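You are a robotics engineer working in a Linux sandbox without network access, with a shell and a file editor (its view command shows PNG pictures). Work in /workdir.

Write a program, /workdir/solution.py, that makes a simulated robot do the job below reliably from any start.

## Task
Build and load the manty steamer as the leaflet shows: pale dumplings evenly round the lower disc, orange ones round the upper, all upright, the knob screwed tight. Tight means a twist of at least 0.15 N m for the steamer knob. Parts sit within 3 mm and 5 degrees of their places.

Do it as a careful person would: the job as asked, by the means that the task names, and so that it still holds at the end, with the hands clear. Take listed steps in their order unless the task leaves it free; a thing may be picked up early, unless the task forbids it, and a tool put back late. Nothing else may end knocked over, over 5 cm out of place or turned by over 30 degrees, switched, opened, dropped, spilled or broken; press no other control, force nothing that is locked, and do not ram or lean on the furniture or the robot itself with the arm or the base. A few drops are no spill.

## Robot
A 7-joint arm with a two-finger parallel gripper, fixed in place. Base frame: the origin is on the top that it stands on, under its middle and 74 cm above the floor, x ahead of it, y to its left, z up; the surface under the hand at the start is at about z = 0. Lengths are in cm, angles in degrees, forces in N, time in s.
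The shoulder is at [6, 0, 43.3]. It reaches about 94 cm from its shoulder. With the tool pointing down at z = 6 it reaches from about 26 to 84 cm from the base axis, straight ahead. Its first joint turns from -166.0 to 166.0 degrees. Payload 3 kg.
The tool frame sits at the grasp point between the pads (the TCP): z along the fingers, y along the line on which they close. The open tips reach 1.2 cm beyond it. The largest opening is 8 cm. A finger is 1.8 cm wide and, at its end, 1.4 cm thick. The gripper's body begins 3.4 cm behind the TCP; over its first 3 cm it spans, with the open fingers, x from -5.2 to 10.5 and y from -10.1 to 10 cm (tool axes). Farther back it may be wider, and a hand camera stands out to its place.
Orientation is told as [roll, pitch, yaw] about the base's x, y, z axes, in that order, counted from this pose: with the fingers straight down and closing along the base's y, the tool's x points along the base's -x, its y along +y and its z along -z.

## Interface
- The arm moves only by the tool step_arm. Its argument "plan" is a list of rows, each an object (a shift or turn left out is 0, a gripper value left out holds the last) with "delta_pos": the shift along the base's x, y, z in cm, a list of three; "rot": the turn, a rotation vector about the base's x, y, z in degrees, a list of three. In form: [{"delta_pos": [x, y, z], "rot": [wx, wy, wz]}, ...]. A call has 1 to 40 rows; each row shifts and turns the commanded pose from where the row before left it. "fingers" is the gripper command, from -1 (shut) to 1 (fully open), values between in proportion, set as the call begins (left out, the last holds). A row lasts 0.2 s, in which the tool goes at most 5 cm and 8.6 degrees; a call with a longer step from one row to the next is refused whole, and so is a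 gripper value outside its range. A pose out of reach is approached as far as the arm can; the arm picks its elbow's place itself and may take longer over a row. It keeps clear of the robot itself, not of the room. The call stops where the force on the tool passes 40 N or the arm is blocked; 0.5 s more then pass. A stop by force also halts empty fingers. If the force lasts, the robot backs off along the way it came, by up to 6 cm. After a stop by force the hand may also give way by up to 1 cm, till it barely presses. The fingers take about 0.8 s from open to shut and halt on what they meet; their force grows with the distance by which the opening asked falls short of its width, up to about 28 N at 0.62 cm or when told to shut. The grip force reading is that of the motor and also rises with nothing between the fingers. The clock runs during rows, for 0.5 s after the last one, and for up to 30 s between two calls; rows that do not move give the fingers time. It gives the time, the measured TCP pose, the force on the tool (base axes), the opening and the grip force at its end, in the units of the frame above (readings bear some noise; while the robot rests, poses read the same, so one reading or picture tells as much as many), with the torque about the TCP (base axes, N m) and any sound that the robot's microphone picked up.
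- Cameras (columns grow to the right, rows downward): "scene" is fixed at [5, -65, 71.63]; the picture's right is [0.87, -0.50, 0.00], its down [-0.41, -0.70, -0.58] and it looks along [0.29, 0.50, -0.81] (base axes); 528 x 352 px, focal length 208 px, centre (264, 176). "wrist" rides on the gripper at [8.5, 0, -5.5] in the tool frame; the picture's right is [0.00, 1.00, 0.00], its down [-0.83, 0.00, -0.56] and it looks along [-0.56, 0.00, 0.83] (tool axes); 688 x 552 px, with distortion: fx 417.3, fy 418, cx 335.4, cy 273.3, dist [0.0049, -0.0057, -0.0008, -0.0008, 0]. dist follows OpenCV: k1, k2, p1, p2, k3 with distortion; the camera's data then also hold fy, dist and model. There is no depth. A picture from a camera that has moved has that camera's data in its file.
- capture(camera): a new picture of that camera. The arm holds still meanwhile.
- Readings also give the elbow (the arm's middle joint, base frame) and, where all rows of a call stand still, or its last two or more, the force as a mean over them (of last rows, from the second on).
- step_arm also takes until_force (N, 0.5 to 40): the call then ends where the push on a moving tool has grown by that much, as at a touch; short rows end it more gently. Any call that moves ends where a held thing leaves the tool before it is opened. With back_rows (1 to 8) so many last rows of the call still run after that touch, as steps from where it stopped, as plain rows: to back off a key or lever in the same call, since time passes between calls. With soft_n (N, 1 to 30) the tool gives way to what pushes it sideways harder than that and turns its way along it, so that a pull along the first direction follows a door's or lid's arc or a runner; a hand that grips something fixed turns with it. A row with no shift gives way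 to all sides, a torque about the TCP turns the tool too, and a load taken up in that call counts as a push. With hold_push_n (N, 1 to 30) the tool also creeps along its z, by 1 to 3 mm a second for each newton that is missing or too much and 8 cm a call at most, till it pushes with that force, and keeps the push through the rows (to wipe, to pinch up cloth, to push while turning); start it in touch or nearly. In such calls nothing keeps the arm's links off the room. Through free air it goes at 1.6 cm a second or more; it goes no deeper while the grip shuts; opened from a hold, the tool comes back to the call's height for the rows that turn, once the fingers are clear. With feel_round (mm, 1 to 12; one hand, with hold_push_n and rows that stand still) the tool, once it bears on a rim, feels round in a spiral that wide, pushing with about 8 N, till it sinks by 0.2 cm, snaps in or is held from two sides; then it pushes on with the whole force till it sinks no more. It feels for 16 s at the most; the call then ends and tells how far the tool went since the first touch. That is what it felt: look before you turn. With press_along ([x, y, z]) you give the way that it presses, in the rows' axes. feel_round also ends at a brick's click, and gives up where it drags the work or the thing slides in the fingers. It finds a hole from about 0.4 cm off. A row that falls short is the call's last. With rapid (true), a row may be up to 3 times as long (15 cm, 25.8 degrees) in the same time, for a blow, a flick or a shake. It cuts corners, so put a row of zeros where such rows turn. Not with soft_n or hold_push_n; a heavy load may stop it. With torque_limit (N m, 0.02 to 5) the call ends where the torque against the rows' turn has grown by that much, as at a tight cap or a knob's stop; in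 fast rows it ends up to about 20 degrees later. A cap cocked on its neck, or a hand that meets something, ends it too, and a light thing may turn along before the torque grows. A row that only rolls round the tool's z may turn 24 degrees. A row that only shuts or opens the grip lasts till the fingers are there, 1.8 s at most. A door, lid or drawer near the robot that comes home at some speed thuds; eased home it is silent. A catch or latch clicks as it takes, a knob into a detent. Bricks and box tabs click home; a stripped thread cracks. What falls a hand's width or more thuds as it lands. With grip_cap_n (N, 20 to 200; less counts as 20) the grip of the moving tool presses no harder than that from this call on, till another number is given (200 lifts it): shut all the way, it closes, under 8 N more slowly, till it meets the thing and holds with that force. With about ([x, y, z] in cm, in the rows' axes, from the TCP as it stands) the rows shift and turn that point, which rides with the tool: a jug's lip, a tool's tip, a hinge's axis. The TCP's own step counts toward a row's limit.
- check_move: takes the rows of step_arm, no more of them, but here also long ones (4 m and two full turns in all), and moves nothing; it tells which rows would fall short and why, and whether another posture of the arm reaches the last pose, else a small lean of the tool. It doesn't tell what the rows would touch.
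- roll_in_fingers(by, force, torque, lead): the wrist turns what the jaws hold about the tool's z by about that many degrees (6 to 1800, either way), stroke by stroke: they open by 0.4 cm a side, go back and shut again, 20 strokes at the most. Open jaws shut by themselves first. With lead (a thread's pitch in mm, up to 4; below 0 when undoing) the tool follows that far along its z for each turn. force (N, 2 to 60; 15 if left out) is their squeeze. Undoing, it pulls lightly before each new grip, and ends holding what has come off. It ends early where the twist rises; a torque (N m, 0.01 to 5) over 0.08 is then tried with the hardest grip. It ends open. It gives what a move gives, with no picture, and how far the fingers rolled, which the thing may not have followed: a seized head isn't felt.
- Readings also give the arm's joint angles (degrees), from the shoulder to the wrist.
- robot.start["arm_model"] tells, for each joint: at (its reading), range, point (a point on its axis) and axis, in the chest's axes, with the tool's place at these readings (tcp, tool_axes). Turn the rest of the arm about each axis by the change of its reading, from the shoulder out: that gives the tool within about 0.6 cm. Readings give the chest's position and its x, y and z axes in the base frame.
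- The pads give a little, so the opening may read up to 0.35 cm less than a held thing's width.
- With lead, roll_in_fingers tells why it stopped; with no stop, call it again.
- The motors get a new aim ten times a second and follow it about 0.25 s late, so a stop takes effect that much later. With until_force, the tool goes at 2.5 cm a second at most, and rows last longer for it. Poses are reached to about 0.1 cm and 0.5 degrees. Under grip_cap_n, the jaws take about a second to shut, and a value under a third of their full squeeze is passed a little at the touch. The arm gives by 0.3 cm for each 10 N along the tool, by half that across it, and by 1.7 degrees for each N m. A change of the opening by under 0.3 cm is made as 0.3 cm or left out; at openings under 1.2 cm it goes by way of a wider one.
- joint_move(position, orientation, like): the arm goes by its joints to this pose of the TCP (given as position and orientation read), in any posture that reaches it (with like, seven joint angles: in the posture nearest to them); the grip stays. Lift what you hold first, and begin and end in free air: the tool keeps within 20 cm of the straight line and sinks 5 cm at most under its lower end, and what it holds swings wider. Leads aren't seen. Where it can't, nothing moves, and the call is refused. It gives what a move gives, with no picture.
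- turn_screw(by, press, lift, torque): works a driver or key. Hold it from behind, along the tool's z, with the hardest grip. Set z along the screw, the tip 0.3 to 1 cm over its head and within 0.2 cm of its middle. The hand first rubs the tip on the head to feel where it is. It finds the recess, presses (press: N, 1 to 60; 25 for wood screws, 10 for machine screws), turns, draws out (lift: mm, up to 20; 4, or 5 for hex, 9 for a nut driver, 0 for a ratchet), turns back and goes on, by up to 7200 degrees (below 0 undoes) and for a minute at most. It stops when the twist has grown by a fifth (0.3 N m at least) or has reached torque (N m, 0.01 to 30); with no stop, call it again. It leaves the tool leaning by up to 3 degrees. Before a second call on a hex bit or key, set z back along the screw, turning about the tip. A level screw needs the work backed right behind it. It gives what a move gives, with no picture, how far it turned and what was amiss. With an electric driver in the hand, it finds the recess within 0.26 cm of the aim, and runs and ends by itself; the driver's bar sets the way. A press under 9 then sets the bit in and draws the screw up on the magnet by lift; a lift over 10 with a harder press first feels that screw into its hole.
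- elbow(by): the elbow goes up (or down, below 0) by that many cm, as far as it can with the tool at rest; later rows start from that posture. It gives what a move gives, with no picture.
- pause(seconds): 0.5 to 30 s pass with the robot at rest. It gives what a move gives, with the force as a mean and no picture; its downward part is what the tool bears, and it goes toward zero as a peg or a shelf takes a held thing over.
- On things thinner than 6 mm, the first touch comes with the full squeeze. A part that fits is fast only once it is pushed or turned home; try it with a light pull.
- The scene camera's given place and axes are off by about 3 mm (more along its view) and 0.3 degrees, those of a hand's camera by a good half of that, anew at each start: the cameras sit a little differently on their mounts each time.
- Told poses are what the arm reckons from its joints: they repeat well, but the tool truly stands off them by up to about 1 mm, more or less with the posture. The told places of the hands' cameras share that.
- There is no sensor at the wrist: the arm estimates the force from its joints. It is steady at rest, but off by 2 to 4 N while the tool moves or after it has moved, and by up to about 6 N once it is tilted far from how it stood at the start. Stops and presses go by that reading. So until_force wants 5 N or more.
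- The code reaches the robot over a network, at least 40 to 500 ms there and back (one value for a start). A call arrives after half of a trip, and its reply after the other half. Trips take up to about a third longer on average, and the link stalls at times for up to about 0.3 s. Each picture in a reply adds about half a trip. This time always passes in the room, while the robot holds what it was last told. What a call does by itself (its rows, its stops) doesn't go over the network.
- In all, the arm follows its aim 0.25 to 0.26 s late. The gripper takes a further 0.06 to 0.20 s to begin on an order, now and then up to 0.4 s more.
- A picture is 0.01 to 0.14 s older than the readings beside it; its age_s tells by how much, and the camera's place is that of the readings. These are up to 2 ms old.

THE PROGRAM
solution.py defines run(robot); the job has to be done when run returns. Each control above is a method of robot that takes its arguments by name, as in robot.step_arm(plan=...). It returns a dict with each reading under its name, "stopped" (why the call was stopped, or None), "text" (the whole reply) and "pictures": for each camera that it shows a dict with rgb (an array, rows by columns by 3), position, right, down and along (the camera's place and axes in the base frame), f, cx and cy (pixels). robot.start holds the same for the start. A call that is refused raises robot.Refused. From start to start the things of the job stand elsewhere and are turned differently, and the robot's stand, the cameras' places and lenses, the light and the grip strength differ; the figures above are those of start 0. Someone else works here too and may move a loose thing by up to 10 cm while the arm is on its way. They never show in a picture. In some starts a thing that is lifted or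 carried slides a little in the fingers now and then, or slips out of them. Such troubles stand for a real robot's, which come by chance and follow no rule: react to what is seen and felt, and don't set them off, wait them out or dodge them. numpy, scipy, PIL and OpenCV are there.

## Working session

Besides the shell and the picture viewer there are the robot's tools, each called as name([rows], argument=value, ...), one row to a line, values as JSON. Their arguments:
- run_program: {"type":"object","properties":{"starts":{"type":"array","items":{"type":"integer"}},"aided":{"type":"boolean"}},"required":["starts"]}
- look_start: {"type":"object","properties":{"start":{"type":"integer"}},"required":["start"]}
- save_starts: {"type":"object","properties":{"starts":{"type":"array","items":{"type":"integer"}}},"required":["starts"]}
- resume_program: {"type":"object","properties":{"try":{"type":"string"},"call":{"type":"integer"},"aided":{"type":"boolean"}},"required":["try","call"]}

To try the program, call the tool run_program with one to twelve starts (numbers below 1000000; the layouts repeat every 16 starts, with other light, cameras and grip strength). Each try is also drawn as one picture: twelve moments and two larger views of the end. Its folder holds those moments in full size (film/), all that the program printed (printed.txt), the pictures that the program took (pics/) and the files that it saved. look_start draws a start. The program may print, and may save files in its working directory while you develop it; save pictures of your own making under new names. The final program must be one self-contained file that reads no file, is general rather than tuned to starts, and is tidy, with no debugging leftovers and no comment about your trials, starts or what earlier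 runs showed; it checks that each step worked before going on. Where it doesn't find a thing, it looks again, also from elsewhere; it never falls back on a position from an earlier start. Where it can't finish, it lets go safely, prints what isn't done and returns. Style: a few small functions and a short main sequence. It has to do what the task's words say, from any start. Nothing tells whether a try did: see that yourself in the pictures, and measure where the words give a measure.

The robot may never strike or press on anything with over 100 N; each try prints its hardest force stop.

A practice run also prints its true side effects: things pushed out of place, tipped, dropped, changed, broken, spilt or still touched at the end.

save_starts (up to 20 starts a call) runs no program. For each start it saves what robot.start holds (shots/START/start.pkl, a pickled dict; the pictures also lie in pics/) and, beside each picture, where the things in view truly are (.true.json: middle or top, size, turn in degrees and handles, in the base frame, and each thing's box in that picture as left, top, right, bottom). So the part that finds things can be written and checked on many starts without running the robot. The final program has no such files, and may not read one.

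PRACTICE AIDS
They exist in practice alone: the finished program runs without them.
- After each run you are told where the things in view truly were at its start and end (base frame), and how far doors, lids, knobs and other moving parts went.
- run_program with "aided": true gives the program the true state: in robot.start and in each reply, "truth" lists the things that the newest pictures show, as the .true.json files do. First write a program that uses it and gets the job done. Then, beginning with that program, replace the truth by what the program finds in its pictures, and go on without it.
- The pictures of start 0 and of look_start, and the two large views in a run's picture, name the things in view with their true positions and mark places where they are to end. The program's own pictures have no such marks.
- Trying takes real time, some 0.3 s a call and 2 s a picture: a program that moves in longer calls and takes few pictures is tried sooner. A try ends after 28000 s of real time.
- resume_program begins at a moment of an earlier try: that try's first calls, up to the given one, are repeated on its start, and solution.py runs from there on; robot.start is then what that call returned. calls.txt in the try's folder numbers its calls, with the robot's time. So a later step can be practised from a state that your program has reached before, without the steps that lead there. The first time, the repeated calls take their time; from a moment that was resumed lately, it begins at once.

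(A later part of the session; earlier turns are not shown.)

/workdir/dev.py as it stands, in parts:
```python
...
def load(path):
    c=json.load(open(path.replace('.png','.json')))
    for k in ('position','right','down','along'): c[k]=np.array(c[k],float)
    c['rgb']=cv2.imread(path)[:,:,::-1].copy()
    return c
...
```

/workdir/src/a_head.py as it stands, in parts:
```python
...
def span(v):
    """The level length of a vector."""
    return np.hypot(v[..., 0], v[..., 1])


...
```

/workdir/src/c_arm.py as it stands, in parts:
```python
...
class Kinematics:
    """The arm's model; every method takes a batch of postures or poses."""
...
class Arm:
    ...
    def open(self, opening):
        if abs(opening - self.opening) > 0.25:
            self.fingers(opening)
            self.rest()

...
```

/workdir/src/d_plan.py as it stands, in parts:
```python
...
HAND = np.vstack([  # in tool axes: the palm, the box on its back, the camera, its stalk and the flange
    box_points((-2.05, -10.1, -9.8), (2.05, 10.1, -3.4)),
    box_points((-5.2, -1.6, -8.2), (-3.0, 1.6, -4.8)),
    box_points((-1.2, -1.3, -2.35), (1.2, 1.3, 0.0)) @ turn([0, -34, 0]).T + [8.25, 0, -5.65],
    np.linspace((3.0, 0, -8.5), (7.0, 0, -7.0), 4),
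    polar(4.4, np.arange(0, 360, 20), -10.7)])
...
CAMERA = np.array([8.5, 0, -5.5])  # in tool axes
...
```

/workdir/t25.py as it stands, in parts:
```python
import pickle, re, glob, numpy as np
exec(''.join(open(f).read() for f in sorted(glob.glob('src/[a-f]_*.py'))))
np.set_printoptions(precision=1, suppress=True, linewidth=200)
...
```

```bash
cd /workdir && cat > t26.py <<'EOF'
import pickle, numpy as np
np.set_printoptions(precision=1, suppress=True, linewidth=200)
rows = pickle.load(open('probe_rows.pkl', 'rb'))
seen = set()
print('plate: hand fing wrist | hand col0 col1 | wrist col0 col1')
for x in sorted(rows, key=lambda x: (x['bad'], min(x['f'][0], x['f'][3]))):
    key = (tuple(x['foot']), x['h'], x['t'])
    if key in seen: continue
    seen.add(key)
    m = min(x['f'][0], x['f'][3])
    if (x['bad'] and (x['c'] > 0.3 or (x['row'] >= 6 and x['short'] < 0.8 and x['c'] > -.2))) or (not x['bad'] and min(x['f']) < 3.3): print(int(x['bad']), round(x['c'], 1), x['row'], x['short'], x['foot'][:2], x['h'], x['t'], np.array(x['f']), np.int32(x['q']))
EOF
python t26.py | head -90
```

```text
plate: hand fing wrist | hand col0 col1 | wrist col0 col1
0 -0.3 0 0 [  4.  -19.9] 142.5 -40 [ 0.   2.6  6.1  5.8  6.9 10.  10. ] [ -76   37   -6  155  -54   28 -168]
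0 0.1 0 0 [18.9 13.9] 330.0 37 [ 0.1  2.3  8.2  2.3  6.  10.7 14.5] [ -2  42  27 159  63  11 -12]
0 0.1 0 0 [  2.  -17.4] 300.0 37 [ 0.1  2.4  8.2  6.4  3.1 13.1 11.5] [-74  37 -14 160 -27  17   0]
0 -0.3 0 0 [ 20.4 -14.6] 75.0 -40 [ 0.1  1.6  7.3  6.1  7.  14.6 15.7] [ -87   39   21  157   30   19 -173]
0 -0.3 0 0 [22.1 14.8] 232.5 -40 [ 0.1  3.3  6.6 13.5 16.1 16.6 18.5] [  33   37    6  150  -21   33 -169]
0 -0.3 0 0 [17.7 -4.9] 202.5 -40 [0.1 2.2 5.9 2.3 6.1 4.7 9. ] [   2   39  -11  163  -44   17 -164]
0 0.1 0 0 [  1.2 -15.3] 255.0 37 [ 0.1  2.   7.   4.3  0.9 12.8  9.1] [-106   36    0  161   -2   19    0]
0 -0.3 0 0 [17.9 -1.8] 157.5 -40 [ 0.1  2.3  8.   3.5  7.7  8.2 12.5] [ -28   38    5  164  -12   16 -166]
0 0.1 0 0 [ 14.5 -17.2] 7.5 44 [ 0.1  1.3  6.4  3.4  6.7 12.5 15.4] [-21  40 -18 157 -50  24   6]
0 0.1 0 0 [ 21.5 -15.5] 247.5 44 [ 0.1  1.8  8.1  6.4  7.9 15.5 15.9] [-77  38  13 153  50  29  -4]
0 -0.4 0 0 [  2.1 -16.7] 105.0 -20 [0.1 2.3 4.7 6.2 3.7 5.8 4.8] [ -80   40  -20  167  -38   -8 -166]
0 0.2 0 0 [18.9 13.9] 330.0 44 [ 0.2  2.7  8.9  2.5  6.3 11.5 15.4] [  3  40  19 157  58  24 -10]
0 0.2 0 0 [  6.2 -23.3] 180.0 44 [ 0.2  3.8  3.   6.   3.2 12.4  6.8] [-111   38    3  152   82   39  -15]
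0 -0.0 0 0 [  2.1 -16.7] 97.5 -20 [0.3 3.2 5.  6.3 3.7 6.4 5.3] [ -86   38  -16  167  -31   -7 -167]
0 0.3 0 0 [  5.9 -16.3] 240.0 51 [ 0.3  2.2  8.7  6.7  2.7 14.8 11.5] [-101   40    0  152   23   39   -5]
0 0.4 0 0 [ 26.4 -11.6] 247.5 51 [ 0.4  5.   6.6  6.5  9.7 14.6 15.7] [-74  42  18 150  55  34  -3]
0 0.4 0 0 [  3.5 -22.5] 337.5 37 [ 0.4  3.9  9.1  6.2  6.  14.6 14.2] [-54  39 -23 156 -56  17   4]
0 0.4 0 0 [20.4 18.8] 67.5 37 [ 0.4  1.4  7.  11.8 14.  20.3 21.9] [ 57  36  -1 150 -12  30   0]
0 0.5 0 0 [  5.8 -22. ] 210.0 37 [ 0.5  3.9  8.1  7.3  3.5 15.6 11.7] [-109   36    8  154   56   26   -9]
0 0.5 0 0 [24.3  5.6] 112.5 -30 [ 0.5  4.1  9.2  1.9  6.1  9.3 13.5] [ -50   50   33  168   21  -11 -155]
0 0.5 0 0 [25. -6.] 97.5 -30 [ 0.5  4.1  8.2  4.3  7.6 12.1 15.5] [ -68   42   27  164   23    0 -163]
0 -0.3 0 0 [  9.6 -26.6] 45.0 44 [ 0.6  7.1  3.   6.5  6.4  9.4 11.7] [ 16  77 -39 164 -15 -25 -38]
0 -0.3 0 0 [ 11.7 -22. ] 30.0 -40 [ 0.6  4.1  9.7  6.3  5.3 14.9 12.5] [-120   40   24  155   50   19 -180]
0 0.6 0 0 [19.4 12.2] 330.0 44 [ 0.6  3.2  9.4  2.3  6.4 11.3 15.4] [  0  40  17 158  54  24  -9]
0 0.7 0 0 [18.6 12.3] 22.5 37 [ 0.7  2.9  8.4  5.8  8.6 14.  17.2] [ 30  36   6 159  13  20   0]
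0 0.7 0 0 [  4.  -19.9] 127.5 -30 [0.7 3.6 6.5 7.6 8.  9.6 9.1] [ -78   35  -12  159  -47   14 -168]
0 0.3 0 0 [  0.7 -18.3] 112.5 -20 [0.7 3.  5.2 6.9 4.8 6.8 5.1] [ -78   40  -25  163  -55   -6 -159]
0 0.8 0 0 [ 20.4 -14.6] 322.5 20 [ 0.8  6.1  8.1  5.6  8.3 13.5 16.3] [-39  35  -3 165  -1   0  -3]
0 0.8 0 0 [ 17.6 -13.8] 307.5 20 [ 0.8  3.6  5.6  3.2  5.6 11.1 13.4] [-51  36   1 168   1  -4   0]
0 0.8 0 0 [ 18.2 -13.7] 315.0 20 [ 0.8  3.9  6.   3.5  5.9 11.4 13.9] [-45  36   0 167   1  -4  -3]
0 0.8 0 0 [20.9 -7.7] 352.5 20 [ 0.8  5.8  8.5  2.   5.6  9.6 13.5] [-12  38  -8 169  -5  -8  -6]
0 0.8 0 0 [  0.7 -18.3] 277.5 20 [ 0.8  4.7  7.5  4.4  0.8 11.7  8.7] [-89  37  -7 167   0  -4 -14]
0 0.8 0 0 [17.7 -4.9] 165.0 -30 [0.8 2.5 7.  3.2 7.3 5.5 9.8] [ -20   38   -6  168  -28    3 -163]
0 0.8 0 0 [  7.3 -19.2] 232.5 44 [ 0.8  3.6 10.   8.3  3.8 15.7 12.7] [-100   37    3  153   34   33   -6]
0 0.8 0 0 [17.9 -9.9] 157.5 -30 [ 0.8  2.8  6.9  5.7  9.1  7.4 11.3] [ -34   36   -7  164  -34    8 -163]
0 0.8 0 0 [ 24.3 -11.2] 292.5 10 [ 0.8  3.6  8.3  6.6 10.6 11.6 14.9] [-44  40   5 168  -3 -19  30]
0 0.9 0 0 [18.1 -9.6] 195.0 -30 [0.9 2.8 5.7 2.1 6.4 4.3 8.4] [  -3   40  -24  163  -61    3 -158]
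0 1.1 0 0 [23.9  2.8] 300.0 44 [ 1.1  4.5  8.9  2.7  6.8 11.8 15.9] [-30  40  16 157  51  24  -8]
0 1.1 0 0 [  3.5 -22.5] 37.5 -20 [ 1.1  4.5  9.6  8.9  4.1 14.5 11. ] [-125   38   20  163   23   -3 -168]
0 0.7 0 0 [ 25.8 -14.8] 247.5 51 [ 1.1  4.7  9.6  8.5 10.9 17.3 18. ] [-72  41  12 147  51  39  -1]
0 1.2 0 0 [  6.2 -23.3] 337.5 37 [ 1.2  4.7  9.8  7.5  8.2 16.  16.1] [-53  38 -20 155 -49  19   0]
0 0.7 0 0 [  7.3 -19.2] 232.5 51 [ 1.2  3.9 10.7  8.7  4.2 16.8 13.6] [-99  40   0 149  32  42  -6]
0 1.3 0 0 [18.1  9.4] 187.5 -30 [ 1.3  3.5  6.1  5.4  8.8  9.9 12.7] [   9   38   10  167   -7    4 -160]
0 1.3 0 0 [20.4 18.8] 202.5 -10 [ 1.3  4.2  4.3 11.9 13.9 14.  15.5] [  44   38    0  165  -15  -14 -143]
0 1.4 0 0 [  2.5 -24.5] 0.0 20 [ 1.4  4.9  8.7  7.1  4.7 12.7 11.4] [-46  49 -27 166  -5 -23 -61]
0 0.7 0 0 [15.9 18.5] 352.5 51 [ 1.5  2.6  8.2  5.7  8.9 15.2 18.3] [ 20  42  15 151  41  34   0]
0 0.7 0 0 [18.6 12.3] 337.5 51 [ 1.5  3.4 10.1  3.   7.2 12.5 16.5] [  3  41  13 155  41  32  -4]
0 1.6 0 0 [23.   3.9] 352.5 20 [ 1.6  7.7 10.3  2.7  6.7 10.2 14.4] [ -1  37   7 169   2  -7  10]
0 1.6 0 0 [ 11.4 -15.9] 292.5 30 [ 1.6  2.5  6.5  3.8  4.4 12.2 12.7] [-67  35  -1 164   0   9  -2]
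0 1.6 0 0 [  5.  -18.1] 105.0 -20 [1.6 3.8 5.4 7.3 5.8 7.6 7.4] [ -80   37  -14  166  -31   -5 -166]
0 1.7 0 0 [ 14.5 -21.2] 300.0 20 [ 1.7  7.2  9.7  7.8  8.6 15.8 16.6] [-62  34  -3 162  -2   3  -3]
0 -0.3 0 0 [17.3 -2.6] 172.5 -40 [ 1.7  3.3  7.7  3.4  7.6  7.  11.2] [ -17   38    0  164  -20   17 -167]
0 1.5 0 0 [  7.2 -17. ] 97.5 -30 [ 1.7  3.9  6.4  7.7  6.4 10.  10.3] [ -89   35    0  163  -19   10 -168]
0 0.7 0 0 [25. -6.] 292.5 51 [ 1.8  5.3 10.5  7.8 10.5 16.7 19.9] [-48  41  11 150  26  38   2]
0 1.5 0 0 [22.5  8.1] 142.5 -30 [ 1.8  4.7 10.2  3.   7.3 10.7 14.9] [ -25   42   26  166   18   -1 -162]
0 1.6 0 0 [18.1  9.4] 345.0 44 [ 1.8  3.3  9.1  3.   7.3 10.9 15. ] [  7  39  11 159  39  24  -8]
0 1.9 0 0 [23.2  4.6] 315.0 37 [ 1.9  5.  10.9  3.4  7.6 11.5 15.8] [-21  38  19 160  48  15  -8]
0 1.9 0 0 [ 14.8 -20.5] 315.0 20 [ 1.9  5.8  8.8  7.7  8.3 15.1 16.3] [-53  35  -9 162 -10   1  -6]
0 1.9 0 0 [22.2  9.3] 322.5 37 [ 1.9  4.8 10.8  3.2  7.4 11.6 15.8] [-11  39  22 159  54  14  -8]
0 1.9 0 0 [19.9  5.1] 337.5 37 [ 1.9  4.   9.6  3.6  7.3 10.1 14.4] [ -8  38  14 163  32  14  -6]
0 1.9 0 0 [12.5 25.4] 82.5 30 [ 1.9  4.5  7.8 13.2 13.  21.6 21.1] [ 76  35   0 151  -7  23   1]
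0 1.9 0 0 [ 17.6 -13.8] 330.0 30 [ 1.9  5.   7.2  5.   7.4 13.1 15.8] [-36  35  -8 163 -12  10   0]
0 2.0 0 0 [  7.3 -19.2] 255.0 30 [ 2.   5.2  9.7  6.2  5.9 14.3 12.4] [-95  35   6 161  17  13  -2]
0 1.5 0 0 [ 14.5 -17.2] 90.0 -30 [ 2.1  4.8  7.9  9.3  8.  13.7 14.4] [ -86   36   11  162    2   11 -168]
0 -0.3 0 0 [  6.1 -16. ] 90.0 -40 [ 2.1  4.   7.4  7.8  6.1 11.5 11.3] [ -96   36    3  159  -10   23 -172]
0 0.7 0 0 [  6.3 -23.2] 330.0 51 [ 2.2  5.6 11.4  9.2 10.3 18.6 18.9] [-56  41 -12 147 -34  39  -2]
0 2.2 0 0 [23.   3.9] 322.5 30 [ 2.2  5.1 10.6  4.2  8.2 10.8 15.1] [-24  39  22 164  35   3  -1]
0 -0.3 0 0 [ 18.2 -13.7] 135.0 -40 [ 2.3  4.5  8.7 10.1 12.5 13.6 16.8] [ -56   36    4  156  -15   27 -170]
0 2.3 0 0 [26.2  4.8] 67.5 30 [ 2.3  5.9 10.9  6.5  9.8 13.8 17.5] [ 46  38 -21 160 -41   8   1]
0 1.6 0 0 [19.9  5.1] 22.5 44 [ 2.4  4.3 10.5  4.3  8.2 13.  16.9] [ 20  37   0 158  -2  27   1]
0 2.4 0 0 [ 12.3 -15.4] 277.5 37 [ 2.4  3.5  7.3  4.7  6.  13.2 13.4] [-74  36   3 160  13  19  -2]
0 1.6 0 0 [ 16.3 -10.4] 352.5 44 [ 2.4  3.2  7.7  4.1  6.8 11.6 15.1] [-23  38  -8 159 -27  25   5]
0 1.6 0 0 [20.  -1.1] 337.5 44 [ 2.5  4.4 10.6  3.3  7.6 12.  16.1] [-15  38   3 159  12  25  -2]
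0 -0.3 0 0 [20.3 -1.4] 157.5 -40 [ 2.5  4.4 10.4  5.8 10.  10.6 14.9] [ -25   37    7  162   -5   20 -169]
0 2.5 0 0 [ 14.9 -25.6] 0.0 -10 [ 2.5  6.   9.9  9.1  9.8 14.1 13.5] [ -56   36   -5  148  128   15 -189]
0 1.1 0 0 [23.9  2.8] 322.5 20 [ 2.6  5.6 10.2  4.8  8.7  9.9 14.2] [-22  40  13 169   0 -11  27]
0 1.6 0 0 [ 9.1 27.3] 112.5 44 [ 2.7  4.5 10.8 16.7 14.2 24.7 22.5] [ 87  39   1 140 -24  44   1]
0 1.6 0 0 [ 16.3 -10.4] 0.0 44 [ 2.7  3.2  7.8  3.9  6.8 11.  14.7] [-16  39 -11 160 -30  23   5]
0 -0.3 0 0 [21.8  2.3] 150.0 -40 [ 2.8  5.1 11.3  5.8  9.4 12.1 16.3] [ -26   38   14  161    8   18 -170]
0 1.6 0 0 [27.2  4.2] 67.5 10 [ 2.8  6.4 10.8  5.9  9.5 11.2 15.3] [ 34  42 -14 168  -6 -22 -37]
0 2.9 0 0 [ 17.7 -22.1] 270.0 20 [ 2.9  9.  11.2 10.6 12.7 17.6 18.3] [-77  35  11 159  15   4   7]
0 -0.3 0 0 [20.7 10.7] 157.5 -40 [ 2.9  4.9 10.8  4.2  8.5 12.5 16.6] [ -10   40   21  160   24   16 -172]
0 2.9 0 0 [ 17.2 -20.4] 277.5 30 [ 2.9  8.  11.5 10.2 12.  18.3 19. ] [-73  35   7 156  12  18   3]
0 3.0 0 0 [22.1 14.8] 195.0 -10 [ 3.   5.6  5.2 10.  12.8 12.2 14.4] [  34   39    0  167   -9  -17 -150]
0 1.9 0 0 [ 26.4 -11.6] 52.5 10 [ 3.   6.4 10.6  5.9  9.6 12.  15.8] [ -4  43 -12 167   1 -26 -67]
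0 3.0 0 0 [ 14.5 -21.2] 240.0 30 [ 3.   5.6 10.9  8.7  7.4 16.  15.3] [-94  36  17 157  42  13  -2]
0 1.6 0 0 [ 18.2 -13.7] 345.0 44 [ 3.1  5.3  9.7  7.7 10.1 15.4 18.6] [-31  37  -6 154 -23  30   2]
0 3.1 0 0 [ 21.5 -15.5] 127.5 -10 [ 3.1  6.   7.4 10.2 12.7 10.8 14.3] [ -44   38   -4  167  -13  -16 -163]
0 3.1 0 0 [ 24.3 -11.2] 127.5 -10 [ 3.1  4.8  8.8  9.6 13.1 11.5 15.3] [ -38   39    2  168   -3  -17 -160]
```

```bash
cd /workdir && python t26.py | grep "^1 " | head -50
```

```text
1 0.0 7 0.6 [22.5  8.1] 232.5 -20 [ 0.   2.9  5.6  7.5 10.3  7.1 10.2] [  44   38  -19  165  -42   -5 -162]
1 0.0 7 0.6 [21.9  6.9] 60.0 51 [ 0.   2.9  8.6  7.7  9.8 15.4 18.5] [ 43  40  -5 151 -22  38   1]
1 0.0 6 0.4 [  5.  -18.1] 217.5 51 [ 0.   1.6  6.8  6.4  1.  15.  10.6] [-107   40    0  151   41   42   -9]
1 0.0 7 0.6 [ 17.7 -22.1] 210.0 10 [ 0.   3.1  7.1  7.5  8.4 11.7 11.2] [-110   53   39  161   45  -31   27]
1 0.0 7 0.6 [ 17.6 -13.8] 255.0 44 [ 0.   1.2  6.5  4.9  4.9 13.3 13.9] [-80  38  12 156  39  27  -5]
1 0.0 7 0.6 [18.9 13.9] 330.0 30 [ 0.   1.9  7.4  2.1  5.7  9.8 13.5] [-14  48  36 164  45  -7   2]
1 0.0 7 0.7 [  1.3 -17.1] 120.0 -30 [0.  1.7 5.2 5.3 4.7 7.2 6.1] [ -84   37  -15  161  -55   11 -162]
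1 0.4 6 2.6 [17.6  3.4] 15.0 37 [ 0.9  2.7  7.8  0.4  4.5  8.9 13. ] [ 14  37   0 166   0  12   0]
1 0.6 7 2.3 [16.3  4.4] 345.0 51 [ 0.6  2.4  8.2  1.5  5.5  9.3 13.6] [ -6  41   8 160  16  28  -1]
1 0.7 6 0.9 [15.8  3.7] 352.5 51 [ 1.4  2.6  8.   0.9  4.9  9.2 13.5] [  2  41   4 160  17  29  -4]
1 1.1 6 1.7 [20.  -1.1] 352.5 30 [ 1.9  5.3  9.3  1.1  5.3  9.4 13.7] [ -6  36   1 168   2   4   0]
1 1.3 3 2.0 [ 26.4 -11.6] 247.5 10 [ 1.3  5.2  5.1  5.9  9.6 10.9 13.3] [-43  43  -1 166 -21 -27  87]
1 1.9 6 0.4 [19.9  5.1] 345.0 30 [ 1.9  4.4  9.   2.4  6.   9.2 13.5] [ -8  38  15 167  20   2   0]
1 2.5 7 0.7 [20.3 -1.4] 15.0 37 [ 2.8  5.  10.3  2.5  6.8 10.8 15.1] [  8  37  -6 163 -14  15   2]
1 2.5 7 0.7 [20.3  1.4] 352.5 37 [ 2.9  5.6 10.6  2.5  6.8 11.1 15.4] [ -3  36   4 163   8  16  -1]
```

```bash
cd /workdir && cat > t27.py <<'EOF'
import pickle, re, glob, numpy as np
exec(''.join(open(f).read() for f in sorted(glob.glob('src/[a-f]_*.py'))))
np.set_printoptions(precision=1, suppress=True, linewidth=200)
rows = pickle.load(open('probe_rows.pkl', 'rb')); seen = set()
for x in sorted(rows, key=lambda x: (x['bad'], x['f'][3])):
    key = (tuple(x['foot']), x['h'], x['t'])
    if key in seen or x['f'][3] > 3.4 or (x['bad'] and x['f'][0] < 0.3): continue
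    seen.add(key)
    P = x['tcp'] + HAND @ x['tool'].T
    i = span(P - [6, 0, 0]).argmin()
    cam = x['tcp'] + x['tool'] @ CAMERA
    print(int(x['bad']), x['row'], x['short'], x['h'], x['t'], round(x['f'][3], 1), 'near', HAND[i], P[i], 'cam', cam, round(span(cam - [6, 0, 0]), 1))
m = Kinematics(pickle.load(open('shots/2/start.pkl', 'rb'))); print(m.low, m.high)
EOF
python t27.py
```

```text
0 0 0 112.5 -30 1.9 near [-2.  10.1 -3.4] [15.   1.8  7. ] cam [28.2 -3.8  3.5] 22.5
0 0 0 352.5 20 2.0 near [10.6  1.3 -6.9] [13.6 -5.4 13.1] cam [14.9 -6.9 11. ] 11.2
0 0 0 195.0 -30 2.1 near [ -2.  -10.1  -3.4] [15.4  0.1  7. ] cam [27.9 -7.   3.5] 23.0
0 0 0 202.5 -40 2.3 near [-2.  -8.8 -3.4] [14.9  3.4  6.9] cam [27.  -1.1  1.7] 21.0
0 0 0 330.0 37 2.3 near [  2.  -10.1  -3.4] [14.2  5.   6.9] cam [15.9 15.7 12.5] 18.5
0 0 0 330.0 44 2.3 near [  2.  -10.1  -3.4] [15.1  3.   6.9] cam [17.4 13.4 12.8] 17.6
0 0 0 330.0 44 2.5 near [  2.  -10.1  -3.4] [14.6  4.7  6.9] cam [16.9 15.1 12.8] 18.6
0 0 0 352.5 20 2.7 near [10.6 -1.3 -6.9] [15.3  3.6 13.1] cam [16.9  4.7 11. ] 11.9
0 0 0 300.0 44 2.7 near [  2.  -10.1  -3.4] [15.6 -3.   6.9] cam [22.7  4.8 12.8] 17.4
0 0 0 337.5 51 3.0 near [  2.  -10.1  -3.4] [16.   2.4  6.7] cam [17.6 12.7 13. ] 17.2
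0 0 0 142.5 -30 3.0 near [-2.  10.1 -3.4] [16.3  0.1  7. ] cam [30.5  2.   3.5] 24.6
0 0 0 345.0 44 3.0 near [  2.  -10.1  -3.4] [16.3 -0.6  6.9] cam [15.8 10.  12.8] 14.0
0 0 0 322.5 37 3.2 near [  2.  -10.1  -3.4] [16.4  1.1  6.9] cam [19.5 11.4 12.5] 17.7
0 0 0 165.0 -30 3.2 near [-5.2 -1.6 -4.8] [16.1 -2.8  9.7] cam [27.5 -7.5  3.5] 22.8
0 0 0 307.5 20 3.2 near [10.6 -1.3 -6.9] [12.  -8.6 13.1] cam [13.9 -9.  11. ] 12.0
0 0 0 337.5 44 3.3 near [ 9.2 -1.3 -5. ] [16.6 -1.1 13. ] cam [17.9 -0.2 12.8] 11.9
0 0 0 172.5 -40 3.4 near [-5.2 -1.6 -4.8] [16.7 -0.9 10. ] cam [27.3 -3.9  1.7] 21.7
1 5 1.5 345.0 37 -0.6 near [ 9.2 -1.3 -5. ] [12.5 -1.8 12.5] cam [13.7 -0.8 12.5] 7.7
1 5 1.0 352.5 44 -0.2 near [ 9.2 -1.3 -5. ] [12.5  2.9 13. ] cam [13.5  4.  12.8] 8.5
1 6 2.2 15.0 44 0.1 near [ 9.2  1.3 -5. ] [13.3 -1.2 13. ] cam [14.5 -2.2 12.8] 8.8
1 6 2.6 0.0 37 0.2 near [ 9.2  1.3 -5. ] [12.7 -3.3 12.5] cam [13.6 -4.6 12.5] 8.9
1 6 2.6 15.0 37 0.4 near [ 9.2  0.  -5. ] [13.4  2.2 12.5] cam [14.2  2.5 12.5] 8.6
1 6 0.9 352.5 51 0.9 near [ 9.2 -1.3 -5. ] [13.7  2.7 13.3] cam [14.7  3.9 13. ] 9.6
1 6 1.7 352.5 30 1.1 near [10.6 -1.3 -6.9] [14.2 -1.7 14.3] cam [15.5 -0.5 12. ] 9.5
1 7 2.3 345.0 51 1.5 near [ 9.2 -1.3 -5. ] [14.1  3.6 13.3] cam [15.3  4.6 13. ] 10.4
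1 6 0.4 345.0 30 2.4 near [10.6 -1.3 -6.9] [14.1  5.3 14.3] cam [15.4  6.3 12. ] 11.3
1 7 1.6 277.5 20 2.4 near [10.6  1.3 -6.9] [ 2.4 -9.  13.1] cam [  1.3 -10.6  11. ] 11.6
1 7 0.7 15.0 37 2.5 near [ 9.2  1.3 -5. ] [15.7 -1.3 12.5] cam [16.9 -2.3 12.5] 11.2
1 7 0.7 352.5 37 2.5 near [ 9.2 -1.3 -5. ] [15.8  0.6 12.5] cam [16.9  1.8 12.5] 11.0
[-164.  -99. -164.    6. -164.  -33. -209.] [164.  99. 164. 174. 164. 179. 119.]
```

```bash
cd /workdir && grep -v "^$" runs/022_start2/printed.txt | awk -F'[/[]' '$2>=205 && $2<=275' | cut -c1-200 | grep -v found; echo; grep -v "^$" runs/022_start10/printed.txt | awk -F'[/[]' '$2>=436 && $2<=470' | cut -c1-200 | grep -v found
```

```text
[209/44]       > step_arm stopped in row 1: the held thing left the tool; the commanded pose is now the measured one []
[211/44]      jaw (4.75, 1.8) (4.72, 1.0) (4.7, 1.7)
[211/44]    closed F [1.1, 0.3, 1.0] M [-0.09, -0.17, -0.13] w 4.7 g 1.4 [ -7  36   2 154   9  26   0]
[213/44]    carried F [1.1, -0.9, -0.6] M [-0.04, 0.07, -0.06] w 4.7 g 1.4 [  5  49  12 100  23  56  34]
[214/45]      held (array([ 0.01, -0.01,  0.  ]), np.float64(0.4192815303541743)) 1.4 [-0.03 -0.04  0.04  1.   25.  ]
[227/46]   seen disc 1.0 [52.76 26.95  2.21] err [-0.04  0.05  0.01] [  0. -19.]
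[227/46]   seen pale dumpling 0.744 [50.18 21.29  2.55] err [-0.12 -0.01  0.05] [0. 8.]
[227/46]   seen pale dumpling 0.798 [46.56 27.61  2.55] err [-0.14  0.01  0.05] [  0. -49.]
[227/46]   seen pale dumpling 0.707 [57.34 22.75  2.55] err [-0.06  0.05  0.05] [ 0. 25.]
[227/46] RING pale dumpling [ 0.04  0.03 31.16  0.04 38.71] [0.07, 0.07, 0.04]
[227/46] route pale dumpling [22.55  6.97  1.2 ] [51.49 33.02  2.55] t44 h8 s15 l16 0.0
[233/47]   seen pale dumpling 0.808 [22.71  6.89  1.2 ] err [0.01 0.09 0.  ] [  0. 148.]
[239/47]       > step_arm stopped in row 1: the held thing left the tool; the commanded pose is now the measured one []
[242/47]      jaw (4.72, 1.0) (4.7, 0.7) (4.7, 1.0)
[242/47]    closed F [1.1, 0.3, -0.7] M [-0.16, 0.12, -0.19] w 4.7 g 0.7 [ 13  37   3 154   8  31   0]
[244/47]    carried F [0.3, 0.0, -1.3] M [-0.03, -0.03, -0.25] w 4.7 g 1.3 [25 49  9 81  1 92 12]
[245/48]      held (array([0.07, 0.08, 0.  ]), np.float64(0.33196124396601545)) 1.3 [  0.06   0.07   0.02   0.   161.  ]
[258/49]   seen disc 1.0 [52.78 26.87  2.19] err [-0.02 -0.03 -0.01] [  0. -21.]
[258/49]   seen pale dumpling 0.712 [50.05 21.3   2.55] err [-0.05 -0.    0.05] [0. 6.]
[258/49]   seen pale dumpling 0.794 [46.59 27.67  2.55] err [-0.01  0.07  0.05] [  0. -51.]
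[258/49]   seen pale dumpling 0.853 [51.71 33.04  2.55] err [0.01 0.04 0.05] [  0. 160.]
[258/49]   seen pale dumpling 0.705 [57.21 22.57  2.55] err [ 0.01 -0.03  0.05] [ 0. 24.]
[258/49] RING pale dumpling [ 0.21  0.14  0.22  0.21 38.68] [0.17, 0.05, 0.17, 0.24]
[258/49] route pale dumpling [17.91 -0.03  1.2 ] [58.16 29.96  2.55] t37 h-15 s-8 l6 0.8
[264/50]   seen pale dumpling 0.822 [18.08 -0.05  1.2 ] err [-0.02  0.05  0.  ] [ 0. -2.]
[266/50]       > step_arm None ["out of reach, approached as far as the arm can: row 2 (row 2: the arm would meet the robot's body; short by 0.4 cm and 0.0 degrees)"]
[266/50] SETBACK the arm fell short
[273/51]   seen disc 1.0 [52.73 26.82  2.19] err [-0.07 -0.08 -0.01] [  0. -21.]

[438/83]   seen orange dumpling 0.87 [ 22.52 -24.51   1.2 ] err [ 0.02 -0.01  0.  ] [ 0. -2.]
[444/83]       > step_arm stopped in row 1: the held thing left the tool; the commanded pose is now the measured one []
[447/83]      jaw (4.68, 0.6) (4.68, 1.7) (4.68, 1.7)
[447/83]    closed F [-2.6, 1.0, 3.0] M [0.09, -0.28, -0.28] w 4.68 g 0.8 [-62  36   3 146  13  27   2]
[450/83]    carried F [0.9, 2.0, 0.9] M [-0.1, 0.0, -0.2] w 4.68 g 1.1 [  0  17  31 159 -64  40  -2]
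[451/84]      held (array([-0.01,  0.05,  0.  ]), np.float64(0.437898080790671)) 1.1 [ -0.03   0.09  -0.     0.   171.  ]
[464/85]   seen disc 1.0 [36.03 11.5   7.8 ] err [0.03 0.   5.6 ] [   0. -120.]
[464/85]   seen orange dumpling 0.899 [29.92 12.88  8.15] err [-0.08 -0.02  0.05] [  0. 175.]
[464/85]   seen orange dumpling 0.897 [32.86  6.06  8.15] err [-0.04 -0.04  0.05] [ 0. 11.]
[464/85] RING orange dumpling [ 0.28  0.33 27.17 21.39 19.04] [0.22, 0.36]
[464/85] route orange dumpling [32.86  6.06  8.15] [32.64  6.31  8.15] t44 h-112 s0 l10 0.0
[470/86]   seen orange dumpling 0.9 [32.94  6.12  8.15] err [0.04 0.02 0.05] [ 0. 11.]
```

```bash
cd /workdir && grep -h "down \|felt \|in hand\|until\|touch" runs/02[12]_start*/printed.txt | cut -c1-210 | head -70
```

```text
[59/19] in hand [ 0.07 -0.03  0.7 ] [-0.   -0.01  1.  ] [  36.3   11.6   16.     0.  -120. ]
[61/20] in hand [-0.01 -0.01  0.02] [0. 0. 1.] [  36.2   11.6   15.3    0.  -120. ]
[63/20]    down 0.09 F [2.3, 1.5, -0.2] M [0.18, 0.13, -0.31] w 2.39 g 36.2 [ 56  40 -16 135 -29  54 -14]
[279/43] in hand [-0.08  0.03  0.68] [0. 0. 1.] [ 36.2  11.6  15.9   0.  -56. ]
[283/44] in hand [ 0.05 -0.09  0.03] [-0.    0.01  1.  ] [ 36.3  11.5  15.3   0.  -56. ]
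[287/45] in hand [ 0.05 -0.07  0.02] [-0. -0.  1.] [ 36.3  11.6  15.3   0.  -56. ]
[291/46] in hand [ 0.02 -0.03  0.04] [-0. -0.  1.] [ 36.3  11.6  15.3   0.  -56. ]
[292/46]    down 5.48 F [-2.2, -1.0, 0.0] M [0.27, -0.41, -0.2] w 2.57 g 36.1 [-23  15  25 149  40  56  20]
[293/46]       > step_arm stopped in row 3: it sank and bears again, or is held from two sides; the commanded pose is now the measured one ['the tool went since the first touch: [-0.24, -0.18, 0.03]']
[293/46]    felt 0.12 F [-4.3, 1.8, 0.6] M [0.15, -0.34, -0.29] w 2.57 g 36.1 [-22  26  23 147  40  48  17]
[294/46]    down 0.09 F [-4.6, 0.4, 3.9] M [0.22, -0.4, -0.4] w 2.57 g 36.0 [-22  26  23 147  40  48  17]
[60/19] in hand [-0.03  0.06  0.55] [-0.01 -0.    1.  ] [ 56.5 -17.8  15.9   0.  -98. ]
[61/19]    down 11.13 F [-1.6, -2.1, 0.3] M [-0.11, 0.2, -0.07] w 2.56 g 38.0 [-39  35   6 114  53  67  32]
[62/19]    felt 3.14 F [-1.0, -0.6, 0.1] M [-0.25, 0.13, -0.09] w 2.56 g 38.0 [-39  46   6 109  54  63  27]
[63/19]    down 0.06 F [-1.7, -1.2, 3.8] M [-0.19, 0.13, -0.2] w 2.56 g 38.6 [-39  50   6 106  55  62  26]
[280/42] in hand [ 0.03 -0.05  0.59] [-0. -0.  1.] [ 56.5 -17.9   2.2   0.  -98. ]
[281/42]    down 0.63 F [-3.7, -1.5, -0.8] M [-0.09, -0.08, -0.17] w 2.48 g 37.8 [-52  41  21 114  42  53  36]
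[282/42]       > step_arm None ['the tool went since the first touch: [-0.74, 0.47, -0.01]']
[282/42]    felt 0.00 F [-6.1, -6.9, 8.5] M [0.0, 0.16, -0.01] w 2.38 g 38.1 [-51  41  20 115  42  53  35]
[283/42]    down 0.00 F [-3.0, -5.4, 7.3] M [-0.05, 0.1, 0.0] w 2.38 g 37.9 [-51  41  20 115  42  53  35]
[579/94]    down 0.65 F [0.7, -1.4, 4.2] M [0.23, -0.04, -0.21] w 3.67 g 37.7 [-25  23   5 129  -4  27  28]
[580/94]       > step_arm None ['the tool went since the first touch: [0.1, 0.3, -0.03]']
[580/94]    felt 0.61 F [-1.1, -1.8, 8.7] M [0.22, 0.2, -0.25] w 3.67 g 38.1 [-24  23   4 129  -4  27  28]
[581/94]    down 0.61 F [-0.5, -0.2, 2.7] M [-0.03, 0.08, -0.25] w 3.67 g 37.8 [-23  23   4 129  -4  27  28]
[582/94]       > step_arm None ['the tool went since the first touch: [-0.02, 0.45, 0.01]']
[582/94]    felt 0.62 F [-1.5, -1.8, 10.3] M [-0.13, 0.21, -0.19] w 3.67 g 37.8 [-22  23   3 129  -3  27  29]
[583/94]    down 0.63 F [0.4, -0.2, 2.7] M [-0.01, 0.06, -0.17] w 3.67 g 37.8 [-22  23   3 129  -3  27  28]
[584/94]       > step_arm None ['the tool went since the first touch: [0.16, 0.27, 0.0]']
[584/94]    felt 0.63 F [-2.0, 2.6, 9.9] M [-0.07, -0.11, -0.1] w 3.67 g 37.5 [-21  23   2 129  -2  27  28]
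[585/94]    down 0.63 F [0.3, 0.4, 3.0] M [-0.05, 0.03, -0.13] w 3.67 g 37.8 [-21  23   2 129  -2  27  28]
[586/94]       > step_arm None ['the tool went since the first touch: [0.2, 0.19, -0.01]']
[586/94]    felt 0.61 F [-2.3, 0.9, 9.1] M [0.08, 0.0, -0.27] w 3.67 g 37.8 [-19  23   1 129  -1  27  29]
Setback: the knob won't go down the rod
[586/94] SETBACK the knob won't go down the rod
[649/111]    down 0.68 F [0.3, -0.1, 4.2] M [-0.03, 0.01, -0.23] w 3.64 g 37.9 [-25  23   5 129  -5  27  29]
[650/111]       > step_arm None ['the tool went since the first touch: [0.12, 0.31, 0.0]']
[650/111]    felt 0.67 F [-3.7, -2.1, 11.5] M [0.23, 0.0, -0.19] w 3.64 g 38.1 [-23  23   4 129  -4  27  28]
[651/111]    down 0.65 F [0.7, -1.4, 4.0] M [0.1, 0.04, -0.21] w 3.64 g 37.9 [-23  23   4 129  -3  27  28]
[652/111]       > step_arm None ['the tool went since the first touch: [0.17, 0.28, -0.01]']
[652/111]    felt 0.62 F [-0.8, -0.6, 11.6] M [0.18, 0.19, -0.14] w 3.64 g 37.6 [-22  23   3 129  -3  27  28]
[653/111]    down 0.63 F [-0.1, 0.3, 3.8] M [0.09, 0.04, -0.08] w 3.64 g 38.2 [-22  23   3 129  -3  27  28]
[654/111]       > step_arm None ['the tool went since the first touch: [0.18, 0.19, 0.01]']
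[654/111]    felt 0.61 F [-2.5, 2.4, 10.5] M [-0.08, 0.28, -0.24] w 3.64 g 37.9 [-21  23   2 129  -2  26  29]
[655/111]    down 0.61 F [0.8, -0.9, 3.3] M [0.07, 0.2, -0.27] w 3.64 g 38.4 [-21  23   2 129  -2  27  28]
[656/111]       > step_arm stopped in row 3: it sank and bears again, or is held from two sides; the commanded pose is now the measured one ['the tool went since the first touch: [0.38, 0.3, -1.34]']
[656/111]    felt -0.73 F [0.0, -0.4, 2.1] M [0.12, -0.07, -0.19] w 3.64 g 37.7 [-20  26   1 128  -2  25  29]
Setback: the knob won't go down the rod
[656/111] SETBACK the knob won't go down the rod
[59/19] in hand [ 0.04 -0.04  0.56] [-0.  0.  1.] [ 52.8  26.9  15.9   0.  -19. ]
[61/19]    down 0.06 F [2.4, 0.2, 0.3] M [-0.29, -0.13, -0.05] w 2.57 g 20.7 [  9  50   6 107  59  60  26]
[60/19] in hand [0.06 0.06 0.65] [-0.   -0.01  1.  ] [  41.3   -3.6   15.9    0.  -153. ]
[64/20] in hand [0.04 0.02 0.04] [-0.  0.  1.] [  41.2   -3.6   15.3    0.  -153. ]
[66/20]    down 0.05 F [1.5, -2.6, -1.8] M [0.31, 0.24, -0.27] w 2.59 g 26.1 [ 27  40 -13 133 -42  54 -13]
```

```bash
cd /workdir && cat t8.py | head -60; nproc
```

```text
import pickle,glob,time,sys,json
exec(''.join(open(f).read() for f in sorted(glob.glob('src/[abcd]_*.py'))))
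np.set_printoptions(precision=1,suppress=True,linewidth=170)
N={'steamer stand':STAND,'steamer disc':DISC,'meat dumpling':PALE,'pumpkin dumpling':ORANGE,'steamer knob':KNOB}
def desc(r):
    if r is None: return 'NONE'
    t=np.degrees(np.arcsin(r.take[2,0])); return f"t{t:.0f}h{wrap(bearing(r.take[:,1])-90):.0f}s{r.spin:.0f}l{r.level:.0f}"
if __name__=='__main__':
  for s in map(int,sys.argv[1:]):
    d=pickle.load(open(f'shots/{s}/start.pkl','rb')); model=Kinematics(d); t0=time.time()
    T=Table(); T.things=[Thing(N[t['name']],np.array([*t['centre'][:2],t['foot_top_z'][0]])) for t in json.load(open(f'shots/{s}/pics/000_scene.true.json'))['things'] if t['name'] in N]
    rod=T.all(STAND)[0].at; out=[]
    pale=np.mean([t.at for t in T.all(PALE)],0)
    discs=sorted(T.all(DISC),key=lambda t:span(t.at-pale))
    for disc,kind,z,tl in ((discs[0],PALE,2.2,[52,56]),(discs[1],ORANGE,7.8,[-20,-10,0,10,20,30,40,50])):
        r=plan_route(model,T,disc,rod+z*UP,tl,16); out.append('D:'+desc(r)); disc.at=rod+z*UP
        slots=list(rod+polar(RING,bearing(rod-model.shoulder)+72*np.arange(5),z+.6))
        ds=sorted(T.all(kind),key=lambda t:span(t.at-model.shoulder)); slots.sort(key=lambda p:-span(p-model.shoulder))
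        for t,g in sorted(zip(ds,slots),key=lambda x:abs(span(x[0].at-model.shoulder)-50)):
            r=plan_route(model,T,t,g,[-30,-20,-10,0,10,20,30,37,44],max(6.8,z+2.4)); out.append(desc(r)); t.at=g
    r=plan_route(model,T,T.all(KNOB)[0],rod+14.8*UP,[0],16); out.append('K:'+desc(r))
    print(s,' '.join(out),round(time.time()-t0))
2
```

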